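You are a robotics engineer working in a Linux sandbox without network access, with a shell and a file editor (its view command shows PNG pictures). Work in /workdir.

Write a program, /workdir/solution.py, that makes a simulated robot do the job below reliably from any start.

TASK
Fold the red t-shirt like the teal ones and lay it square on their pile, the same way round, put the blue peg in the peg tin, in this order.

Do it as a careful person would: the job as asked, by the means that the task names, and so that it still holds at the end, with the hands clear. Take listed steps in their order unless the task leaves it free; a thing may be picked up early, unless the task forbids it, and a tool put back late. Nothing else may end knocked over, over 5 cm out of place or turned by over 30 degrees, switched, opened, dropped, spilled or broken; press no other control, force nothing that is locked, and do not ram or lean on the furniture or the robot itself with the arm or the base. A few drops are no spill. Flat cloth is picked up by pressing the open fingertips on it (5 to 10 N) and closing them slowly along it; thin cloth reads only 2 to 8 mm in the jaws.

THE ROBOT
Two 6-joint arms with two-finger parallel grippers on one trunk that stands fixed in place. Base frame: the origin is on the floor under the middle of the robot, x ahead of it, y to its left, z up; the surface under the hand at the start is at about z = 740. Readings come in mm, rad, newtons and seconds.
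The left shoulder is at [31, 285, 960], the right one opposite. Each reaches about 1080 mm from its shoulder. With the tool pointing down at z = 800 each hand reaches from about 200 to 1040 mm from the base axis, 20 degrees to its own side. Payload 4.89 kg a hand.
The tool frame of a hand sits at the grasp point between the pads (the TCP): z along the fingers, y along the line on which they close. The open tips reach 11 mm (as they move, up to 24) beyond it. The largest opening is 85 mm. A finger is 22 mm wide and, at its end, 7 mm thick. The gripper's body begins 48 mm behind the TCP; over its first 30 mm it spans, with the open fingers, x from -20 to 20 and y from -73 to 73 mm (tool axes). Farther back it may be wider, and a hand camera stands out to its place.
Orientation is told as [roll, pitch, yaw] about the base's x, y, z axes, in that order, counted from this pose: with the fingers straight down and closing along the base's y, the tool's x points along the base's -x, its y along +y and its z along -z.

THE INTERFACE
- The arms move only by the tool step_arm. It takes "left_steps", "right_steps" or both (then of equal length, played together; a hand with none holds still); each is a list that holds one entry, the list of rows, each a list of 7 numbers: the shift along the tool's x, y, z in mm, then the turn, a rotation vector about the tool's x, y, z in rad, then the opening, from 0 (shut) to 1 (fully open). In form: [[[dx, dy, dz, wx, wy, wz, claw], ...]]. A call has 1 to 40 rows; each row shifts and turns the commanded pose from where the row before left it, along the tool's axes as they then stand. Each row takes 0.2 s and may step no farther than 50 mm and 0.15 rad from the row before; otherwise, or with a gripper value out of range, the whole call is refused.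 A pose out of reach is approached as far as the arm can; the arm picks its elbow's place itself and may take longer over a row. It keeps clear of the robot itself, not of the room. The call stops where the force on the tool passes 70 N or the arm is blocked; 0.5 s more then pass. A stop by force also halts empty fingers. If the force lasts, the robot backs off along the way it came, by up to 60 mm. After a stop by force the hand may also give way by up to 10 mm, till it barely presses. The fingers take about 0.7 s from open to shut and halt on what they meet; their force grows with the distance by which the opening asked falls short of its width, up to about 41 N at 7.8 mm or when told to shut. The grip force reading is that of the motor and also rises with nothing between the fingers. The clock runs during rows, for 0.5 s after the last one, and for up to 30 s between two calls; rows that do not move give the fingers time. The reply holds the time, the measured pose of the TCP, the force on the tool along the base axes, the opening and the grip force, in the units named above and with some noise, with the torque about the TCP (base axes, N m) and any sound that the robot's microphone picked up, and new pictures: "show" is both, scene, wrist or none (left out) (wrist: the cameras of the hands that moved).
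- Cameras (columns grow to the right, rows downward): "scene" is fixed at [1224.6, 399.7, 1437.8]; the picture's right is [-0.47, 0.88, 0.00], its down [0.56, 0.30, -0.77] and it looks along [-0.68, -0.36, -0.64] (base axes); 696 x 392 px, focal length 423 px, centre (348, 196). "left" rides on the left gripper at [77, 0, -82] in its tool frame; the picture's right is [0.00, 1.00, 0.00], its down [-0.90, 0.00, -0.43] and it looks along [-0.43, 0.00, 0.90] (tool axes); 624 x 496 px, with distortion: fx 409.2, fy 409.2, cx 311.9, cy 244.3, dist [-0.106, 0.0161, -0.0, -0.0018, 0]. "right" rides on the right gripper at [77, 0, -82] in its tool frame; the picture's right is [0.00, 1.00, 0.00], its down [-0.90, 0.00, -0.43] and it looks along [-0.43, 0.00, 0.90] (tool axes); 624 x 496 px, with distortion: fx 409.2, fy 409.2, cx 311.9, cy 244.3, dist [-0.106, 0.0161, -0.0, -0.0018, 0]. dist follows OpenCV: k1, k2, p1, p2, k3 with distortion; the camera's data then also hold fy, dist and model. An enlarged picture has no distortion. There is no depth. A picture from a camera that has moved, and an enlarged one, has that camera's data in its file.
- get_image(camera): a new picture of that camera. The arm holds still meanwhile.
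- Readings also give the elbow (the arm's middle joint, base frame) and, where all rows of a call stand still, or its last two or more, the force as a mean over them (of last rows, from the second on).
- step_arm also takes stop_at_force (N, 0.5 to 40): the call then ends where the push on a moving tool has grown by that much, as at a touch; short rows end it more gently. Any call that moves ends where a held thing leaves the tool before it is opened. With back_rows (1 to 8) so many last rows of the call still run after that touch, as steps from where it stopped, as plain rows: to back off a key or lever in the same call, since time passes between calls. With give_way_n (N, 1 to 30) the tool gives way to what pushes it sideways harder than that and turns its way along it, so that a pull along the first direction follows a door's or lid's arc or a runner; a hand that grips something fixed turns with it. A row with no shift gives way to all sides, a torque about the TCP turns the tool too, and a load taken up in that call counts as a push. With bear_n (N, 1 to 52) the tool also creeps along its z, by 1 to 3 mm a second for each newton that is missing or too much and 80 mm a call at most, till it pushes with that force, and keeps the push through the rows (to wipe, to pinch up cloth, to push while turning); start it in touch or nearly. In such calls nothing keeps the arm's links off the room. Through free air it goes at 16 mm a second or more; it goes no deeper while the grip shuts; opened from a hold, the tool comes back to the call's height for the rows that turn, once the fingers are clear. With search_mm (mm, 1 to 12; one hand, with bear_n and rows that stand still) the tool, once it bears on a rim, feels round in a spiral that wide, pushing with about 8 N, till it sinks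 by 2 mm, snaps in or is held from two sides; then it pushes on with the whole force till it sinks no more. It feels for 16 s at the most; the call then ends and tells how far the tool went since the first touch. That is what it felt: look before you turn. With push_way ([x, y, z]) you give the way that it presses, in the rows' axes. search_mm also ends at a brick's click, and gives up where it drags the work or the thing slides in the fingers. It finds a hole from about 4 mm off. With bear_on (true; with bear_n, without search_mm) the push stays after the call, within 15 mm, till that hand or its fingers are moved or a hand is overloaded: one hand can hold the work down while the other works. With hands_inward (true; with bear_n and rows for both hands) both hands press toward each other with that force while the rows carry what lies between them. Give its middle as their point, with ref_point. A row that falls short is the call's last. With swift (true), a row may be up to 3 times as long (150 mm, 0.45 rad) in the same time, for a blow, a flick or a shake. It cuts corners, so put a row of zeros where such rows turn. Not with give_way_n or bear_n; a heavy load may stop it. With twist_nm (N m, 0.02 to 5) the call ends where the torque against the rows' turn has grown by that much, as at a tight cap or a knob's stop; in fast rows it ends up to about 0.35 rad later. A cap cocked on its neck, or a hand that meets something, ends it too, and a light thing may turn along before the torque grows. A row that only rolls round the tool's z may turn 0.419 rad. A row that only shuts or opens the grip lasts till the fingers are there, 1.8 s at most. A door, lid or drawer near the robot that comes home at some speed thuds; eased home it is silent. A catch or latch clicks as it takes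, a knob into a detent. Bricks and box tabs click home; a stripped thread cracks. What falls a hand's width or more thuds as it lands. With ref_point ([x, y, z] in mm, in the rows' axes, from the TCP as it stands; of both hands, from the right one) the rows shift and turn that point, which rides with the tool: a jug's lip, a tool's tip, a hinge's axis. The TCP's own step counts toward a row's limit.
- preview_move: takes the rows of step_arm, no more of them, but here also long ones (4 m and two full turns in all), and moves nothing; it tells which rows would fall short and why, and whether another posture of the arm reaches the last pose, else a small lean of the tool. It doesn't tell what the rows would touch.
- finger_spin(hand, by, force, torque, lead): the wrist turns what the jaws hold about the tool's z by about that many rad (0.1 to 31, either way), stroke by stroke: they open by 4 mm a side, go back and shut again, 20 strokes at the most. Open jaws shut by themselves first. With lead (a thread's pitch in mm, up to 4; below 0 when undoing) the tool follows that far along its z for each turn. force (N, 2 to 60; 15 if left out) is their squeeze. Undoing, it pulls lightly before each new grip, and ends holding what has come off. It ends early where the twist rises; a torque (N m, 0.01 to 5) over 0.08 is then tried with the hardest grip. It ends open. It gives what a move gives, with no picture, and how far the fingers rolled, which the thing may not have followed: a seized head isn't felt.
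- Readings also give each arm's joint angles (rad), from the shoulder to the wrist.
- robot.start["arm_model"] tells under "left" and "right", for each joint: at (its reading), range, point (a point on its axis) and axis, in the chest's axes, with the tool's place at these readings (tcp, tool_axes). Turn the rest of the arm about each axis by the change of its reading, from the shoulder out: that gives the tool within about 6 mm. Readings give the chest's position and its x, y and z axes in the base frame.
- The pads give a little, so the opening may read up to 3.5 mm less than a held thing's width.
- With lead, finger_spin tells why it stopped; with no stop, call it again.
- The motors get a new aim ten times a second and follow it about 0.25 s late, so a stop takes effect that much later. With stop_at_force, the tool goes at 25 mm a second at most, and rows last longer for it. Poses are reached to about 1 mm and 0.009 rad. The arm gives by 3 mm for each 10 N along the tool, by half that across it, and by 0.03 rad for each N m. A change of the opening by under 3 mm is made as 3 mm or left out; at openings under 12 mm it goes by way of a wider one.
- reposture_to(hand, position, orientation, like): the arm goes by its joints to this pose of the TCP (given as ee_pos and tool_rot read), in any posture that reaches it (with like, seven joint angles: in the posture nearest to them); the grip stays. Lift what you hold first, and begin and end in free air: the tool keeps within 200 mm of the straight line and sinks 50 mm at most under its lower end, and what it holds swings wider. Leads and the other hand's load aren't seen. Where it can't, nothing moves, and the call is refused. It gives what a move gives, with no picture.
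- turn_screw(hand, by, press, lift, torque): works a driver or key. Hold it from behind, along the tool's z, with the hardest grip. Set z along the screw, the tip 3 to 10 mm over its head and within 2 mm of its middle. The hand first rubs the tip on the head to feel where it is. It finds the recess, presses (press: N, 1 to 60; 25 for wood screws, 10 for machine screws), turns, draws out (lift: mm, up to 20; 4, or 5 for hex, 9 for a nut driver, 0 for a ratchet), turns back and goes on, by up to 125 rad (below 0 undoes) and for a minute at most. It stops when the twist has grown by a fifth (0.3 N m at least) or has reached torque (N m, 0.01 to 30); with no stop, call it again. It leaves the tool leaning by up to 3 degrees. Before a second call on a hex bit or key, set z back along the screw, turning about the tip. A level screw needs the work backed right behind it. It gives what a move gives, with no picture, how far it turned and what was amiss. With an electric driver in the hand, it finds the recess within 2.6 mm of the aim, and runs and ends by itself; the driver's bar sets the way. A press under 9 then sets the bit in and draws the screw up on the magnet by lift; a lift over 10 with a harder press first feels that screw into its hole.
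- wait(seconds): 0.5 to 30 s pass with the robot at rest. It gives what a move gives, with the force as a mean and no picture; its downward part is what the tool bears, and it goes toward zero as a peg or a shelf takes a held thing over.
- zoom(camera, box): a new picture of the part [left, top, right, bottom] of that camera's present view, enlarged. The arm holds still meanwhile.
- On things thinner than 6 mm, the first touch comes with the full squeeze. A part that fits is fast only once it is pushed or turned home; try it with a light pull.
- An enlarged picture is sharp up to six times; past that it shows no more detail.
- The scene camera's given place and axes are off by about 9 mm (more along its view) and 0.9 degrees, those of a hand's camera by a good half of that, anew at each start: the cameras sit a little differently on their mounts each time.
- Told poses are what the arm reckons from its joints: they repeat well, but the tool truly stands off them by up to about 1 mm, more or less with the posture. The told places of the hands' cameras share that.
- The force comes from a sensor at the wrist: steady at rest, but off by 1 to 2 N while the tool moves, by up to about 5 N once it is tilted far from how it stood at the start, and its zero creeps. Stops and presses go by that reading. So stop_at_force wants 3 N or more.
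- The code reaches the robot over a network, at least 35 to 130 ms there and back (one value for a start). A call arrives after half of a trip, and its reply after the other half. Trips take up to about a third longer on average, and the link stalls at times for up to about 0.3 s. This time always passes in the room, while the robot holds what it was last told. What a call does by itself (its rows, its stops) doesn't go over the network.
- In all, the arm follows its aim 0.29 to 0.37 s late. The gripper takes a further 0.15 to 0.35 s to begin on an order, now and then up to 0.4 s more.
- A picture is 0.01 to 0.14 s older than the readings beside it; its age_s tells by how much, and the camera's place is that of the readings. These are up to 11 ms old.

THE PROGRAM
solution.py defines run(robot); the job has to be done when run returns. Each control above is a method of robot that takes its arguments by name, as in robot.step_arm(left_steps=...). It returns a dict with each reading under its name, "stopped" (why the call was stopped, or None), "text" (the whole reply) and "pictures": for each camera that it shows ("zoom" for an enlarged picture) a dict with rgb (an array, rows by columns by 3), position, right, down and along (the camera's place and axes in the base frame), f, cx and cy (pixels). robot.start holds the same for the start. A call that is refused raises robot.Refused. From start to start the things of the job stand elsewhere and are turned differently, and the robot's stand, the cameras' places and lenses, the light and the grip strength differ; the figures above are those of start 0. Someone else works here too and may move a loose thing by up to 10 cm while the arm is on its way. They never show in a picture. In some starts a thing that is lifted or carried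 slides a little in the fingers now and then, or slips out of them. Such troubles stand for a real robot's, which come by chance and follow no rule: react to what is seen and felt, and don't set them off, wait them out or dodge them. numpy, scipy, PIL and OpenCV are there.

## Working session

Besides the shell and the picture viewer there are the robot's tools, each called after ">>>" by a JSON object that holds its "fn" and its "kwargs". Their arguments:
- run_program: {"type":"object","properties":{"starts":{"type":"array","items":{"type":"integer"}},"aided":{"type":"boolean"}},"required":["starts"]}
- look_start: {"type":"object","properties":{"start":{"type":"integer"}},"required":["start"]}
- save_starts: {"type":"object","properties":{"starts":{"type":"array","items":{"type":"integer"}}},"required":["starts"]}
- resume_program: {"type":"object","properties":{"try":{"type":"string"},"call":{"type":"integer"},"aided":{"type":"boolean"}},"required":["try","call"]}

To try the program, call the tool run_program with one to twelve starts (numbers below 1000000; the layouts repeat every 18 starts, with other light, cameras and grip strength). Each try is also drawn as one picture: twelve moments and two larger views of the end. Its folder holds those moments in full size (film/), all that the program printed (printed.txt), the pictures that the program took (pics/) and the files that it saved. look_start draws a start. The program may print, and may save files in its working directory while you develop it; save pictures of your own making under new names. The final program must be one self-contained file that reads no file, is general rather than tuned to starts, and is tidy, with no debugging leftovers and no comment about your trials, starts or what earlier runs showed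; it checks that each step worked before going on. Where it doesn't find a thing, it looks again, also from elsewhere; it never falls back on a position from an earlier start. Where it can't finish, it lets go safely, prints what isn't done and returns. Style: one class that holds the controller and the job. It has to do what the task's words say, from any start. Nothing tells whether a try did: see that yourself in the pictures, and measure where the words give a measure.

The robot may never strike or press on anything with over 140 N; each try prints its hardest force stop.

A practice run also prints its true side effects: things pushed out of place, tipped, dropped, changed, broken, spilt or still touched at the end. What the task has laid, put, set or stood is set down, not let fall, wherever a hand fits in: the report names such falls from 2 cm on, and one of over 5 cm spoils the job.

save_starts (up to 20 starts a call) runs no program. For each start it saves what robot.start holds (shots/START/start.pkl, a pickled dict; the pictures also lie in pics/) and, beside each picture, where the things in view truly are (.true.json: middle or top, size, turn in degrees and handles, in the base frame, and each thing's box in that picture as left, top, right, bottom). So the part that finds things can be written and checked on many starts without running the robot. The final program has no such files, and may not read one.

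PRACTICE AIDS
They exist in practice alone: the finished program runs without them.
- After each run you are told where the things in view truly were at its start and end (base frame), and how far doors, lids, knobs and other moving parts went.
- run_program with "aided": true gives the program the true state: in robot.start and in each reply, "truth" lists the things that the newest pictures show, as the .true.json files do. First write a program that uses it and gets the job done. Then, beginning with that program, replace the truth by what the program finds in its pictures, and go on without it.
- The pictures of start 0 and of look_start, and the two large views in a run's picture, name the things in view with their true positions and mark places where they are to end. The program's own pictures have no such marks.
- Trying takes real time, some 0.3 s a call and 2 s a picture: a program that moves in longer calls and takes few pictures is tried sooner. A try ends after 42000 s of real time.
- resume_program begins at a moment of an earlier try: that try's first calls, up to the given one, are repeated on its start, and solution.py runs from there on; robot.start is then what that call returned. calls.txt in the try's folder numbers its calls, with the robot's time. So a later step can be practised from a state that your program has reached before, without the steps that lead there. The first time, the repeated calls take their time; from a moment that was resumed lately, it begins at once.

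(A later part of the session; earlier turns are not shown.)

```bash
cd /workdir && ls && wc -l src/*.py dev/*.py solution.py && cat dev/build.sh && cat dev/t5.py
```

```text
dev
mont.py
pics
runs
shots
solution.py
src
start0
v
   275 src/a_head.py
   284 src/b_vision.py
   297 src/c_cloth.py
    67 src/d_peg.py
   109 dev/base.py
    15 dev/e1.py
    31 dev/e2.py
    67 dev/e3.py
    56 dev/fake.py
    26 dev/hooks.py
   923 dev/lib.py
    15 dev/off.py
    20 dev/sheet.py
   982 dev/sol008.py
     1 dev/state.py
    15 dev/t1.py
    75 dev/t2.py
    63 dev/t3.py
    55 dev/t4.py
    55 dev/t5.py
    21 dev/vis.py
  1004 solution.py
  4456 total
cd /workdir; cat src/a_head.py src/b_vision.py src/c_cloth.py src/d_peg.py > dev/lib.py; cat dev/lib.py dev/hooks.py dev/$1.py > solution.py
# side (short, across, down, tug, extra) L, R | hem inset, short | half, inset | lean, drag, dip
A,B,C,D,E,F=(4,46,0,0,14),(4,46,40,0,14),(-8,40,0,0,14),(-8,40,40,0,14),(4,46,40,12,10),(-8,36,25,10,10)
VAR={2:(A,B,28,-14,55,36,(.5,10,10)), 3:(C,D,28,-5,62,42,(.5,40,25)), 11:(E,F,28,5,55,42,(0,50,25)),
 7:(B,A,34,-5,55,36,(.8,20,20)), 15:(D,C,34,5,62,36,(.5,40,25)), 17:(F,E,34,-14,50,42,(.5,40,25)),
 1:(B,D,28,-5,55,42,(.5,10,10)), 6:(D,B,28,5,50,36,(.8,20,20)), 8:(E,D,22,-14,62,42,(0,50,25)),
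 13:(F,F,22,-5,50,36,(.5,40,25)), 16:(B,B,22,-5,55,48,(.5,25,15)), 5:(D,D,28,-5,55,36,(.5,60,35))}
def watch(f,spy):
    carry=f.carry
    def seen_carry(frame,path,*a,**kw):
        carry(frame,path,*a,**kw)
        if spy.tag in('lift',) and len(path)>1: spy.get_image('scene')
    f.carry=seen_carry
def run(robot):
    f,spy=spied(Folder,robot); k=layout(robot); watch(f,spy)
    l,r,inset,short,half2,lin,f.lay=VAR[k]; f.var={1:l,-1:r}; spy.say('RES',k,VAR[k]); f.inset=22; f.lean=.55; f.line,f.drag,lift0,twice,f.half,arc=85,20,300,0,62,.7
    try:
        spy.tag='survey'; f.survey()
        spy.tag='pile'; f.find_pile(); f.feel_pile(); f.find_pile()
        f.place=f.plan_place()
        spy.say('RES pile',f.pile[0].round(1),round(np.degrees(f.pile[1]),1),f.pile_size.round(),round(f.pile_top,1),f.place[0].round(),round(f.place[1],2))
        spy.tag='heap'; o=f.see_shirt()
        near,far=sorted(f.tips(o),key=lambda p:p[0])
        f.swing(far,near)
        spy.tag='mid'; o=f.see_shirt(np.vstack([o,f.square(f.aim[LEFT][:2],20)]))
        right,left=sorted(f.tips(o),key=lambda p:p[1])
        f.hang_out(left,right,f.line)
        spy.tag='C'; o=f.see_shirt(f.world(f.place,np.array([[70,255],[70,-255],[390,170],[390,-190]])+[f.line-100,0]))
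        hem,half,mis=f.fit_hem(o); spy.say('RES C',f.local(f.place,hem[0]).round(),round(hem[1]-f.place[1],3),round(half),round(mis,1),round(f.area(o)))
        for lift in (lift0,301):
            spy.tag='hem'; f.lay_by_hem(o,hem,lift)
            spy.tag='flat'; o=f.see_shirt(f.world(f.place,f.pattern()))
            hem,f.half_width,mis=f.fit_hem(o); frame,length=f.measure_flat(o); f.frame,f.length=frame,length
            spy.say('RES flat',f.local(f.place,frame[0]).round(),round(frame[1]-f.place[1],3),round(length),round(f.half_width),round(mis,1),round(f.area(o)),[f.cuff(frame,s).round().tolist() for s in(1,-1)])
            if length>405 and mis<12 and (not twice or lift==340): break
        else: raise RuntimeError('not flat')
        spy.tag='side'; f.fold_sides(frame)
        spy.tag='strip'; o=f.see_shirt(f.world(frame,[[0,110],[0,-110],[440,110],[440,-110]]))
        spy.say('RES prof',f.profile(o,frame,range(40,421,42)).round().astype(int).tolist())
        frame,length,width=f.strip_frame(o,frame); spy.say('RES strip',round(length),round(width))
        spy.tag='end'
        u=f.take_end(o,frame,1,inset,0.5,5); f.fold_over(frame,u,short+inset,arc)
        spy.tag='half'; o=f.see_shirt(f.world(frame,np.array([[0,100],[0,-100],[230,100],[230,-100]])))
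        p=f.local(frame,o); spy.say('RES half',p.min(0).round(),p.max(0).round())
        spy.tag='lift'; f.half=half2; way=1
        tail=f.corner(o,frame,(-way,0))[0]
        held=f.take_end(o,frame,way,lin,1,9); spy.say('RES gaps',f.gap(LEFT),f.gap(RIGHT)); f.lift_onto_pile(frame,held,tail,lin)
        spy.tag='done'
        sh=f.look(RIGHT,f.square(f.pile[0],150),380,70)
        o=f.blobs(sh,'red',f.pile_top+16)[0][0]; p=f.local(f.pile,o); spy.say('RES done',p.min(0).round(),p.max(0).round())
        spy.get_image('scene')
        print('ok')
    except Exception as e:
        spy.say(traceback.format_exc()); print('FAIL',spy.tag,str(e)[:80])
        try: spy.tag='fail'; spy.get_image('scene')
        except Exception: pass
```

```bash
cd /workdir && cat src/a_head.py
```

```text
"""Fold the red t-shirt onto the teal pile, then put the blue peg in its tin."""
import itertools

import cv2
import numpy as np
from scipy.optimize import least_squares, minimize_scalar
from scipy.spatial import cKDTree
from scipy.spatial.transform import Rotation

LEFT, RIGHT = "left", "right"
SIDE = {LEFT: 1, RIGHT: -1}
DOWN = np.diag([-1.0, 1.0, -1.0])  # tool axes with the fingers straight down
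OPEN = 85.0                        # widest opening, mm
ARM = 800.0                        # shoulder to first wrist joint, nearly straight, mm
NEAR = 297.0                       # nearest that the wrist comes to the shoulder, mm
ROLL = 2.85                        # usable roll of the wrist to either side, rad
PINCH = 44.0                       # opening from which cloth is pinched up, mm
SWIFT = 140.0                      # row length in free air, mm


class Folder:
    """Controls both arms and does the job.

    A hand's aim is [x, y, z, yaw, tilt x, tilt y, gap]: the place of its fingertips, with z
    counted from the table top, its turn about the vertical, its lean and its opening.
    A frame is (origin, angle) on the table; its u runs along the angle, its v to the left.
    A step that doesn't work raises RuntimeError.
    """

    def __init__(self, robot):
        self.robot = robot
        self.reading = robot.start
        self.table = 740.0
        self.edges = {}
        self.seen = {}
        self.pile = None
        self.pile_size = None
        self.pile_top = 50.0
        self.sent, self.aim, self.mount, self.lens, self.base = {}, {}, {}, {}, {}
        for hand in SIDE:
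            self.base[hand] = (np.array(robot.start["arm_model"][hand]["point"][0])
                               + robot.start["chest position"])
            self.sync(hand)
            picture = robot.start["pictures"][hand]
            place, axes = self.sent[hand]
            view = np.column_stack([picture[k] for k in ("right", "down", "along")])
            self.mount[hand] = (axes.T @ (picture["position"] - place), axes.T @ view)
            self.lens[hand] = (np.array([[picture["f"], 0, picture["cx"]],
                                         [0, picture["fy"], picture["cy"]], [0, 0, 1]]),
                               np.array(picture["dist"], float))

    # ---------------------------------------------------------------- geometry

    @staticmethod
    def turn(vector):
        return cv2.Rodrigues(np.array(vector, float))[0]

    @staticmethod
    def along(angle):
        return np.array([np.cos(angle), np.sin(angle)])

    @staticmethod
    def angle(vector):
        return float(np.arctan2(vector[1], vector[0]))

    @staticmethod
    def wrap(angle, period=2 * np.pi):
        return (angle + period / 2) % period - period / 2

    @staticmethod
    def unit(vector):
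        return vector / max(np.linalg.norm(vector), 1e-9)

    def world(self, frame, points):
        basis = np.array([self.along(frame[1]), self.along(frame[1] + np.pi / 2)])
        return frame[0] + np.asarray(points, float) @ basis

    def local(self, frame, points):
        basis = np.array([self.along(frame[1]), self.along(frame[1] + np.pi / 2)])
        return (np.asarray(points, float) - frame[0]) @ basis.T

    def box(self, outline):
        """Frame (u along the long side), length and width of the rectangle round an outline."""
        centre, size, degrees = cv2.minAreaRect(outline.astype(np.float32))
        angle = np.radians(degrees) + (np.pi / 2 if size[1] > size[0] else 0)
        return (np.array(centre), self.wrap(angle, np.pi)), max(size), min(size)

    @staticmethod
    def area(outline):
        return cv2.contourArea(outline.astype(np.float32))

    @staticmethod
    def depth(outline, point):
        """How far a point lies inside an outline; negative outside."""
        return cv2.pointPolygonTest(outline.astype(np.float32), tuple(map(float, point)), True)

    @staticmethod
    def square(centre, half):
        return centre + half * np.array([[1, 1], [1, -1], [-1, -1], [-1, 1]])

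    # -------------------------------------------------------------- kinematics

    @staticmethod
    def tip(gap):
        """How far the fingertips reach beyond the TCP at this opening."""
        return np.sqrt(57.15 ** 2 - (gap / 2 - 5) ** 2) - 32.93

    def heading(self, hand, point):
        """Direction of the arm's plane when its wrist is over this point."""
        out = point[:2] - self.base[hand][:2]
        return self.angle(out) + SIDE[hand] * np.arcsin(134 / max(np.linalg.norm(out), 134))

    def distance(self, hand, points):
        return np.linalg.norm(points - self.base[hand][:2], axis=-1)

    def stretch(self, hand, place, axes):
        """Distance from the shoulder to the first wrist joint in this tool pose."""
        wrist = place - 242 * axes[:, 2]
        normal = np.append(self.along(self.heading(hand, wrist) + np.pi / 2), 0)
        reach = wrist - 100 * self.unit(np.cross(axes[:, 2], normal)) - self.base[hand]
        return np.linalg.norm(reach - normal * (reach @ normal))

    def plain_pose(self, aim, lean=(0, 0)):
        axes = self.turn([*lean, 0]) @ self.turn([*aim[4:6], 0]) @ self.turn([0, 0, aim[3]]) @ DOWN
        corner = 11 * abs(axes[2, 0]) + (aim[6] / 2 + 7) * abs(axes[2, 1])
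        return aim[:3] + [0, 0, self.table + corner] - self.tip(aim[6]) * axes[:, 2], axes

    def excess(self, hand, place, axes):
        """How far a tool pose lies beyond reach; negative where it is too near the shoulder."""
        inside = NEAR - np.linalg.norm(place - 242 * axes[:, 2] - self.base[hand])
        return max(self.stretch(hand, place, axes) - ARM, 0) - max(inside, 0)

    def least_lean(self, hand, aim, axis, most):
        """Smallest lean about a level axis that brings the aim within reach."""
        way = np.sign(self.excess(hand, *self.plain_pose(aim)))
        if not way:
            return axis * 0.0

        def cost(lean):
            return abs(self.excess(hand, *self.plain_pose(aim, way * axis * lean))) + 20 * lean

        return way * axis * minimize_scalar(cost, bounds=(0, most), method="bounded", options={"xatol": 0.003}).x

    def tool_pose(self, hand, aim):
        """TCP and tool axes for an aim, leaning where the reach needs it."""
        axis = self.along(self.angle(aim[:2] - self.base[hand][:2]) - np.pi / 2)
        return self.plain_pose(aim, self.least_lean(hand, aim, axis, min(0.85 + aim[2] / 400, 1.4)))

    def measured(self, hand):
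        axes = Rotation.from_euler("xyz", self.reading[hand + "_tool_rot"]).as_matrix() @ DOWN
        return np.array(self.reading[hand + "_ee_pos"], float), axes

    def gap(self, hand):
        return self.reading[hand + "_gripper_width"]

    def push(self, hand):
        return self.reading[hand + "_force"][2]

    def sync(self, hand, gap=None, axes=None):
        """Take the measured pose as the commanded one."""
        place, measured_axes = self.measured(hand)
        axes = measured_axes if axes is None else axes
        gap = min(self.gap(hand), OPEN) if gap is None else gap
        self.sent[hand] = place, axes
        swing = np.cross([0, 0, -1], axes[:, 2])
        tilt = self.unit(swing) * np.arccos(np.clip(-axes[2, 2], -1, 1))
        heading = self.heading(hand, place - 242 * axes[:, 2])
        yaw = heading + self.wrap(self.angle(-(self.turn(-tilt) @ axes)[:, 0]) - heading)
        aim = np.array([0, 0, 0, yaw, tilt[0], tilt[1], gap])
        aim[:3] = place - self.plain_pose(aim)[0]
        self.aim[hand] = aim

    # ------------------------------------------------------------------ motion

    def merged(self, aim, way):
        aim = aim.copy()
        for key, index in (("at", slice(0, 2)), ("z", 2), ("yaw", 3), ("tilt", slice(4, 6)), ("gap", 6)):
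            if key in way:
                aim[index] = way[key]
        return aim

    def leg(self, starts, ends, poses, step, swing):
        """The fewest even rows that lead each hand from one aim to the next."""
        count = 1
        while True:
            rows, worst = {}, 0.0
            for hand in ends:
                rows[hand] = []
                place, axes = poses[hand]
                for i in range(1, count + 1):
                    aim = starts[hand] + (ends[hand] - starts[hand]) * i / count
                    aim[6] = ends[hand][6]
                    new_place, new_axes = self.tool_pose(hand, aim)
                    shift = axes.T @ (new_place - place)
                    spin = cv2.Rodrigues(axes.T @ new_axes)[0].ravel()
                    worst = max(worst, np.linalg.norm(shift) / step, np.linalg.norm(spin) / swing)
                    rows[hand].append(([*shift, *spin, aim[6] / OPEN], aim, (new_place, new_axes)))
                    place, axes = new_place, new_axes
            if worst <= 1:
                return rows
            if count > 120:
                raise RuntimeError("no smooth way to the pose")
            count = max(count + 1, int(count * min(worst, 3)))

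    def move(self, ways, step=45.0, **options):
        """Lead the hands through their ways: dicts of at, z, yaw, tilt, gap and step.

        Returns True where a stop that was asked for ended the move.
        """
        swift = step > 49
        if swift:
            options["swift"] = True
        aims = {hand: self.aim[hand] for hand in ways}
        poses = {hand: self.sent[hand] for hand in ways}
        rows = {hand: [] for hand in ways}
        for legs in itertools.zip_longest(*ways.values(), fillvalue={}):
            ends = {hand: self.merged(aims[hand], way) for hand, way in zip(ways, legs)}
            size = min(way.get("step", step) for way in legs)
            for hand, part in self.leg(aims, ends, poses, size, 0.42 if swift else 0.14).items():
                rows[hand] += part
                poses[hand] = part[-1][2]
            aims = ends
        for first in range(0, len(rows[next(iter(ways))]), 40):
            parts = {hand: rows[hand][first:first + 40] for hand in ways}
            if self.play(parts, options):
                return True
        return False

    def play(self, parts, options):
        steps = {hand + "_steps": [[[float(x) for x in row[0]] for row in part]] for hand, part in parts.items()}
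        try:
            self.reading = self.robot.step_arm(**steps, **options)
        except self.robot.Refused as refusal:
            raise RuntimeError(f"a move was refused: {refusal}") from None
        stop = self.reading["stopped"]
        touched = bool(stop) and "as much as was asked" in stop
        short = False
        for hand, part in parts.items():
            place = self.measured(hand)[0]
            _, aim, pose = min(part, key=lambda row: np.linalg.norm(row[2][0] - place)) if stop else part[-1]
            if stop or np.linalg.norm(pose[0] - place) > 20:
                short = True
                self.sync(hand, aim[6], pose[1] if touched else None)
            else:
                self.aim[hand], self.sent[hand] = aim, pose
        if short and not touched:
            raise RuntimeError(stop or "an arm fell short of its aim")
        return touched

    def stance(self, hand, spot, closing, prefer=None):
        """Yaw and tilt for working at a spot with the fingers closing along an angle.

        Both fingertips stay level; far out, the closing line turns across the arm for that.
        """
        heading = self.heading(hand, spot)
        prefer = self.aim[hand][3] if prefer is None else prefer
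        across = self.angle(spot - self.base[hand][:2]) - np.pi / 2
        for share in np.linspace(1, 0, 9):
            line = across + share * self.wrap(closing - across, np.pi)
            yaws = heading + self.wrap(line - np.pi / 2 - heading, np.pi) + np.array([-np.pi, 0, np.pi])
            yaw = min(yaws[abs(yaws - heading) < ROLL], key=lambda option: abs(option - prefer))
            tilt = self.least_lean(hand, np.array([*spot, 0, yaw, 0, 0, 0]), self.along(line), 0.55)
            if np.linalg.norm(tilt) < 0.54:
                break
        return dict(at=spot, yaw=yaw, tilt=tilt)

    def rise(self, hand, height):
        """The way, if one is needed, that takes the hand straight up to a height."""
        return [dict(z=height)] if self.aim[hand][2] < height - 5 else []

    def touch(self, hand, lowest):
        """Lower the hand till it touches; returns the height of the fingertips."""
        self.move({hand: [dict(z=lowest)]}, step=4, stop_at_force=3.5)
        return self.aim[hand][2]
```

```bash
cd /workdir && cat src/c_cloth.py
```

```text
    # ------------------------------------------------------- handling of cloth

    def pinch(self, grips, level=0.0):
        """Pinch up cloth, farther in where the fingers come up empty.

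        A grip is a stance, the spot at which the fingers meet, and how far they rise while closing.
        """
        middle = self.seen["shirt"].mean(0)
        for attempt in range(2):
            self.close_on(grips, level - attempt)
            shifts = {hand: 11 * self.unit(middle - grips[hand][1]) for hand in grips if self.gap(hand) < 0.8}
            grips = {hand: (dict(grips[hand][0], at=grips[hand][0]["at"] + shift), grips[hand][1] + shift, grips[hand][2])
                     for hand, shift in shifts.items()}
            if not grips:
                return
        raise RuntimeError("the fingers get no cloth")

    def close_on(self, grips, level):
        self.move({hand: [dict(z=max(self.aim[hand][2], 130)), dict(grip[0], z=level + 130, gap=PINCH),
                          dict(z=level + 30, step=70)] for hand, grip in grips.items()}, SWIFT)
        idle = {hand: self.push(hand) for hand in grips}
        self.move({hand: [dict(z=level + 0.5)] for hand in grips}, 12)
        ways = {}
        for hand, (stance, spot, rise) in grips.items():
            ease = np.clip((self.push(hand) - idle[hand] - 6) * 0.25, -1.5, 10)
            ways[hand] = [dict(at=stance["at"] + (spot - stance["at"]) * share, gap=gap,
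                               z=level + ease + rise * (1 - gap / PINCH))
                          for share, gap in ((0.1, 30), (0.35, 15), (0.7, 0), (1, 0))]
            if np.allclose(spot, stance["at"]):
                ways[hand] = ways[hand][-1:]
        self.move(ways)

    def check_grip(self, hands):
        for hand in hands:
            if self.gap(hand) < 0.25:
                raise RuntimeError(f"the {hand} hand holds no cloth")

    def edge_grip(self, hand, spot, outward, prefer=None, thickness=0.0):
        """A grip in which one finger stays on a spot while the other comes in along the table from outward."""
        stance = self.stance(hand, spot, outward, prefer)
        line = self.along(stance["yaw"] + np.pi / 2)
        line *= np.sign(line @ self.along(outward))
        stance["at"] = spot + line * PINCH / 2
        stance["tilt"] = stance["tilt"] + thickness / PINCH * self.along(self.angle(line) + np.pi / 2)
        return stance, spot, thickness

    def release(self, hands, gap=PINCH, wipe=(0, 0)):
        ways = {}
        for hand in hands:
            at, z = self.aim[hand][:2], self.aim[hand][2]
            ways[hand] = [dict(gap=gap), dict(at=at + wipe, z=z + 2, step=15), dict(z=z + 40, step=25), dict(z=z + 85)]
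        self.move(ways)

    def pair(self):
        """Frame midway between the hands, with the left one on its left, and their distance."""
        left, right = self.aim[LEFT][:2], self.aim[RIGHT][:2]
        return ((left + right) / 2, self.angle(left - right) - np.pi / 2), np.linalg.norm(left - right)

    def carry(self, frame, path, span=None, **options):
        """Lead both hands side by side through points (u, height, row length, lean toward +u) of a frame."""
        (_, angle), apart = self.pair()
        turn = self.wrap(frame[1] - angle)
        path = [(*point, 45, 0)[:4] if len(point) == 2 else (*point, 0)[:4] for point in path]
        self.move({hand: [dict(at=self.world(frame, (u, side * (span or apart) / 2)), z=z, step=step,
                               yaw=self.aim[hand][3] + turn, tilt=lean * self.along(frame[1] + np.pi / 2))
                          for u, z, step, lean in path] for hand, side in SIDE.items()}, **options)
        self.check_grip(SIDE)

    # --------------------------------------------------------- spreading it out

    def pattern(self):
        """Rough outline of the flat shirt; u runs from the neck to the hem."""
        half = np.array([[0, 55], [40, 160], [120, 255], [200, 200], [170, 160],
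                         [235, 160], [300, 160], [365, 160], [435, 160]])
        return np.vstack([half, half[::-1] * [1, -1]])

    def off_pile(self, points):
        """How far points lie from the pile."""
        return np.linalg.norm(np.maximum(abs(self.local(self.pile, points)) - self.pile_size / 2, 0), axis=-1)

    def strain(self, hand, points):
        """How far points lie outside the ring in which a hand works upright."""
        distance = self.distance(hand, points)
        return np.maximum(distance - 915, 0) + 5 * np.maximum(distance - 1010, 0) + 3 * np.maximum(340 - distance, 0)

    def plan_place(self):
        """The frame in which the flat shirt lies on the table, clear of the pile and within reach."""
        pattern = self.pattern()
        clearance = np.interp(pattern[:, 0], [200, 365], [32, 100])
        margin = np.where(pattern[:, 0] > 50, 0, 25)

        def cost(frame):
            points = self.world(frame, pattern)
            over = np.maximum(margin - self.table_margin(points), 0).max() + np.maximum(clearance - self.off_pile(points), 0).max()
            reach = sum(self.strain(hand, self.world(frame, [[40, side * 65], [415, side * 140], [425, side * 62]])).max()
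                        for hand, side in SIDE.items())
            return 8 * over + 0.6 * reach + 200 * abs(frame[1]) + 0.2 * frame[0][0]

        near, left = self.edges["near"], self.edges[LEFT]
        return min(((np.array([near + x, left - y]), angle) for x in range(25, 120, 10) for y in range(215, 310, 5)
                    for angle in np.linspace(-0.3, 0.15, 10)), key=cost)

    def tip_of(self, outline, corner, radius=38):
        """The middle of the cloth round a corner of the outline."""
        grid = np.mgrid[-radius:radius + 1:4, -radius:radius + 1:4].reshape(2, -1).T
        grid = corner + grid[np.linalg.norm(grid, axis=1) <= radius]
        outline = outline[::3]
        return np.mean([point for point in grid if self.depth(outline, point) > 0] or [corner], axis=0)

    def tips(self, outline):
        """Spots just inside the two points of an outline that lie farthest apart."""
        hull = cv2.convexHull(outline.astype(np.float32)).reshape(-1, 2).astype(float)
        apart = np.linalg.norm(hull[:, None] - hull, axis=2)
        return [self.tip_of(outline, hull[i], 30) for i in np.unravel_index(apart.argmax(), apart.shape)]

    def swing(self, far, near):
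        """Draw one tip round the other, to where the right hand reaches it."""
        start, radius = self.angle(far - near), np.linalg.norm(far - near)

        def cost(goal):
            spot = near + goal[1] * self.along(goal[0])
            return (6 * max(75 - self.off_pile(spot), 0) + 6 * max(50 - self.table_margin(spot), 0)
                    + self.strain(RIGHT, spot) + self.strain(LEFT, spot) + 80 * abs(goal[0] + 1.65) + (365 - goal[1]))

        end, length = min(itertools.product(np.linspace(-2.4, -1.1, 14), range(290, 366, 15)), key=cost)
        stance = self.stance(LEFT, far, start + np.pi / 2, start)
        self.make_way(LEFT, [far, near + length * self.along(end)])
        self.pinch({LEFT: (stance, far, 0)})
        ways = [dict(z=65)]
        for share, height in ((0.33, 85), (0.66, 85), (1, 35)):
            angle = start + (end - start) * share
            ways.append(dict(at=near + (radius + (length - radius) * share) * self.along(angle), z=height,
                             yaw=stance["yaw"] + angle - start, tilt=(0, 0)))
        self.move({LEFT: ways + [dict(z=5, step=30)]})
        self.check_grip([LEFT])
        self.release([LEFT], 60)

    def hang_out(self, left, right, line):
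        """Lift the shirt by two tips, draw it taut and lay it down toward the robot, ending at u = line."""
        across = self.angle(left - right)
        self.pinch({LEFT: (self.stance(LEFT, left, across + np.pi / 2, across - np.pi), left, 0),
                    RIGHT: (self.stance(RIGHT, right, across + np.pi / 2, across), right, 0)})
        frame = self.pair()[0]
        self.carry(frame, [(0, 170)])
        self.carry(self.place, [(min(line + 330, 330), 420)], 440)
        self.carry(self.place, [(min(line + 330, 330), 420, 6)], 504, stop_at_force=3)
        self.carry(self.place, [(line + 400, 400), (line + 370, 330), (line + 20, 38), (line, 11, 30)], self.pair()[1] - 6)
        self.release(SIDE, 52)

    def fit_hem(self, outline):
        """Frame in the middle of the hem, with u outward, half its width, and the misfit in mm."""
        tree = cKDTree(outline)

        def misses(x):
            sides = [(u, side * x[3]) for side in (1, -1) for u in np.linspace(-160, -35, 8)]
            hem = [(0, v) for v in np.linspace(30 - x[3], x[3] - 30, 14)]
            return np.append(tree.query(self.world((x[:2], x[2]), sides + hem))[0], (x[3] - 160) / 6)

        guesses = []
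        for angle in np.radians(range(-180, 180, 4)):
            u, v = self.local((0, angle), outline).T
            band = v[abs(u - u.max() + 90) < 50]
            if len(band):
                origin = self.world((0, angle), (u.max() - 6, (band.min() + band.max()) / 2))
                guesses.append(np.array([*origin, angle, np.ptp(band) / 2]))
        guess = min(guesses, key=lambda x: abs(misses(x)).mean())
        fit = least_squares(misses, guess, loss="soft_l1", f_scale=3, x_scale=[1, 1, 0.005, 1], max_nfev=25).x
        return (fit[:2], fit[2]), fit[3], abs(misses(fit)).mean()

    def corner(self, outline, frame, direction, among=None):
        """The point of an outline that lies farthest in a direction of a frame, in that frame."""
        points = self.local(frame, outline)
        points = points if among is None else points[among(*points.T)]
        if not len(points):
            raise RuntimeError("the shirt doesn't lie as expected")
        return points[(points @ direction).argmax()]

    def corner_grip(self, hand, outline, frame, side, inset, prefer):
        """A grip on a corner of the hem; returns it with the spot in the frame."""
        spot = self.corner(outline, frame, (1, side), lambda u, v: u > u.max() - 110) - inset * np.array([1, side])
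        return self.edge_grip(hand, self.world(frame, spot), frame[1] + side * np.pi / 4, prefer, 2), spot

    def lay_by_hem(self, outline, hem, lift):
        """Raise the shirt by the corners of its hem till the collar falls back, and draw it out flat."""
        self.pinch({hand: self.corner_grip(hand, outline, hem, side, self.inset, hem[1] - side * np.pi / 2)[0]
                    for hand, side in SIDE.items()})
        self.carry(self.pair()[0], [(-20, 60)])
        self.carry(self.place, [(230, 160)])
        self.carry(self.place, [(230, 160, 5)], 304, stop_at_force=3)
        span = self.pair()[1] - 6
        end = 435 - self.inset
        self.carry(self.place, [(self.line + 20, lift - 50), (self.line - 80, lift)], span)
        self.carry(self.place, [(self.line + 20, lift - 40), (end - 25 - self.drag, 32), (end, 7, 25)], span)
        self.release(SIDE, PINCH, 12 * self.along(self.place[1]))

    def measure_flat(self, outline):
        """Frame of the flat shirt, from between its neck points toward its hem, and its length."""
        hem = self.fit_hem(outline)[0]
        length = -self.local(hem, outline)[:, 0].min()
        return (self.world(hem, (-length, 0)), hem[1]), length

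    # ------------------------------------------------------------------ folding

    def turn_in(self, hand, grip, frame, path, outward):
        """Fold a side over: lead a grip through points (u, v, height) of the shirt's frame and lay it down."""
        points = self.world(frame, np.array(path)[:, :2])
        self.make_way(hand, np.vstack([points, grip[1]]))
        self.pinch({hand: grip})
        self.move({hand: [dict(at=point, z=z, step=30, tilt=self.lean * (i + 1) / len(path) * self.along(outward - np.pi / 2))
                          for i, (point, (_, _, z)) in enumerate(zip(points, path))]})
        self.check_grip([hand])
        self.release([hand], 30, -25 * self.along(outward))

    def handiest(self, frame, spot, goal):
        points = self.world(frame, [spot, goal + 140 * self.lean * self.unit(goal - spot)])
        return LEFT if self.strain(LEFT, points).max() < self.strain(RIGHT, points).max() + 30 else RIGHT

    def cuff(self, frame, side):
        """The spot at which a sleeve is gripped, in the shirt's frame."""
        outline = self.seen["shirt"]
        tip = self.corner(outline, frame, (0, side), lambda u, v: u < 280)
        if self.var[side][2]:
            station = min(tip[0] + self.var[side][2], 150)
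            return self.corner(outline, frame, (0, side), lambda u, v: abs(u - station) < 4) - (0, side * 26)
        return tip + 32 * self.unit(self.local(frame, self.tip_of(outline, self.world(frame, tip), 50)) - tip)

    def fold_sleeve(self, frame, side, flat, level):
        """Lay a sleeve across the back, to the mirror image of where it lay flat."""
        _, _, down, tug, extra = self.var[side]
        spot = self.cuff(frame, side)
        spot[1] -= side * max(58 - self.off_pile(self.world(frame, spot + (0, side * PINCH / 2))), 0)
        goal = np.array([flat[0] - tug, side * (self.pile_size[1] + 2 - extra - (2 * abs(flat[1]) + 220 - 0.5 * down) / 3)])
        hand, outward = self.handiest(frame, spot, goal), frame[1] + side * np.pi / 2
        radius = abs(spot[1] - goal[1]) / 2
        path = [(*(spot + (goal - spot) * share), level + rise * radius)
                for share, rise in ((0.1, 0.35), (0.5, 0.85), (0.88, 0.35), (1, 0.1), (1, 0))]
        self.turn_in(hand, self.edge_grip(hand, self.world(frame, spot), outward, frame[1], 2), frame, path, outward)

    def fold_corner(self, frame, side):
        """Lay a corner of the hem onto the back."""
        short, across = self.var[side][:2]
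        spot = self.corner(self.seen["shirt"], frame, (1, side), lambda u, v: u > u.max() - 110) - [18, side * 22]
        goal = np.array([spot[0] - short, side * across])
        hand, outward = self.handiest(frame, spot, goal), frame[1] + side * np.pi / 2
        path = [(*(spot + (goal - spot) * share - (back, 0)), z)
                for share, back, z in ((0.15, 8, 40), (0.6, 16, 62), (1.1, 14, 36), (1.05, 4, 16), (1, 0, 10))]
        self.turn_in(hand, self.edge_grip(hand, self.world(frame, spot), outward, frame[1], 2), frame, path, outward)

    def fold_sides(self, frame):
        cuffs = {side: self.cuff(frame, side) for side in (1, -1)}
        for side in (1, -1):
            self.fold_corner(frame, side)
        self.see_shirt()
        for side, level in ((1, 11), (-1, 16)):
            self.fold_sleeve(frame, side, cuffs[side], level)

    def profile(self, outline, frame, stations):
        """How far the outline reaches to the left and to the right at each u."""
        u, v = self.local(frame, outline).T
        return np.array([[(side * v[abs(u - station) < 8]).max(initial=0) for station in stations] for side in (1, -1)])

    def strip_frame(self, outline, frame):
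        """Frame at the middle of the folded shirt's collar end, with its length and width."""
        stations = np.arange(50, 400, 20)
        left, right = self.profile(outline, frame, stations)
        slope, offset = np.polyfit(stations, (left - right) / 2, 1)
        frame = self.world(frame, (0, offset)), frame[1] + slope
        u = self.local(frame, outline)[:, 0]
        return (self.world(frame, (u.min(), 0)), frame[1]), np.ptp(u), left.max() + right.max()

    def take_end(self, outline, frame, way, inset, level, thickness):
        """Pinch both corners of the near (way -1) or far (way 1) end; returns the u of the grips."""
        u = np.mean([self.corner(outline, frame, (way, 0), lambda _, v: abs(v - side * self.half) < 11)[0] for side in (1, -1)])
        u -= way * inset
        self.pinch({hand: self.edge_grip(hand, self.world(frame, (u, side * self.half)), frame[1] + (way < 0) * np.pi,
                                         frame[1] - side * np.pi / 2, thickness) for hand, side in SIDE.items()}, level)
        return u

    def fold_over(self, frame, start, end, arc):
        """Carry the held hem over to u = end."""
        radius = (start - end) / 2
        self.carry(frame, [(start + (end - start) * share, 18 + rise * arc * radius, 32)
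                           for share, rise in ((0.08, 0.3), (0.5, 1), (0.88, 0.4), (1, 0))])
        self.release(SIDE, 34, -28 * self.along(frame[1]))

    def lift_onto_pile(self, frame, held, tail, inset):
        """Peel the folded shirt off by its fold and draw it onto the pile from the far side."""
        hang, top = held - tail, self.pile_top
        lean, drag, dip = self.lay
        clear = hang + top + 45
        self.carry(frame, [(held - 15, 50, 25), (tail + 50, hang - 20, 35), (tail + 30, clear, 35)])
        start, end = self.pile_size[0] / 2 + drag, inset - 9 - (hang + inset) / 2
        self.carry(self.pile, [(start, clear, 45, -lean), (start, clear, 45, -lean), (start, hang + top - dip, 20, -lean)])
        self.carry(self.pile, [(end + 25, top + 42, 22, -0.45), (end, top + 10, 12, -0.45)])
        self.release(SIDE, 44, -16 * self.along(self.pile[1]))
```

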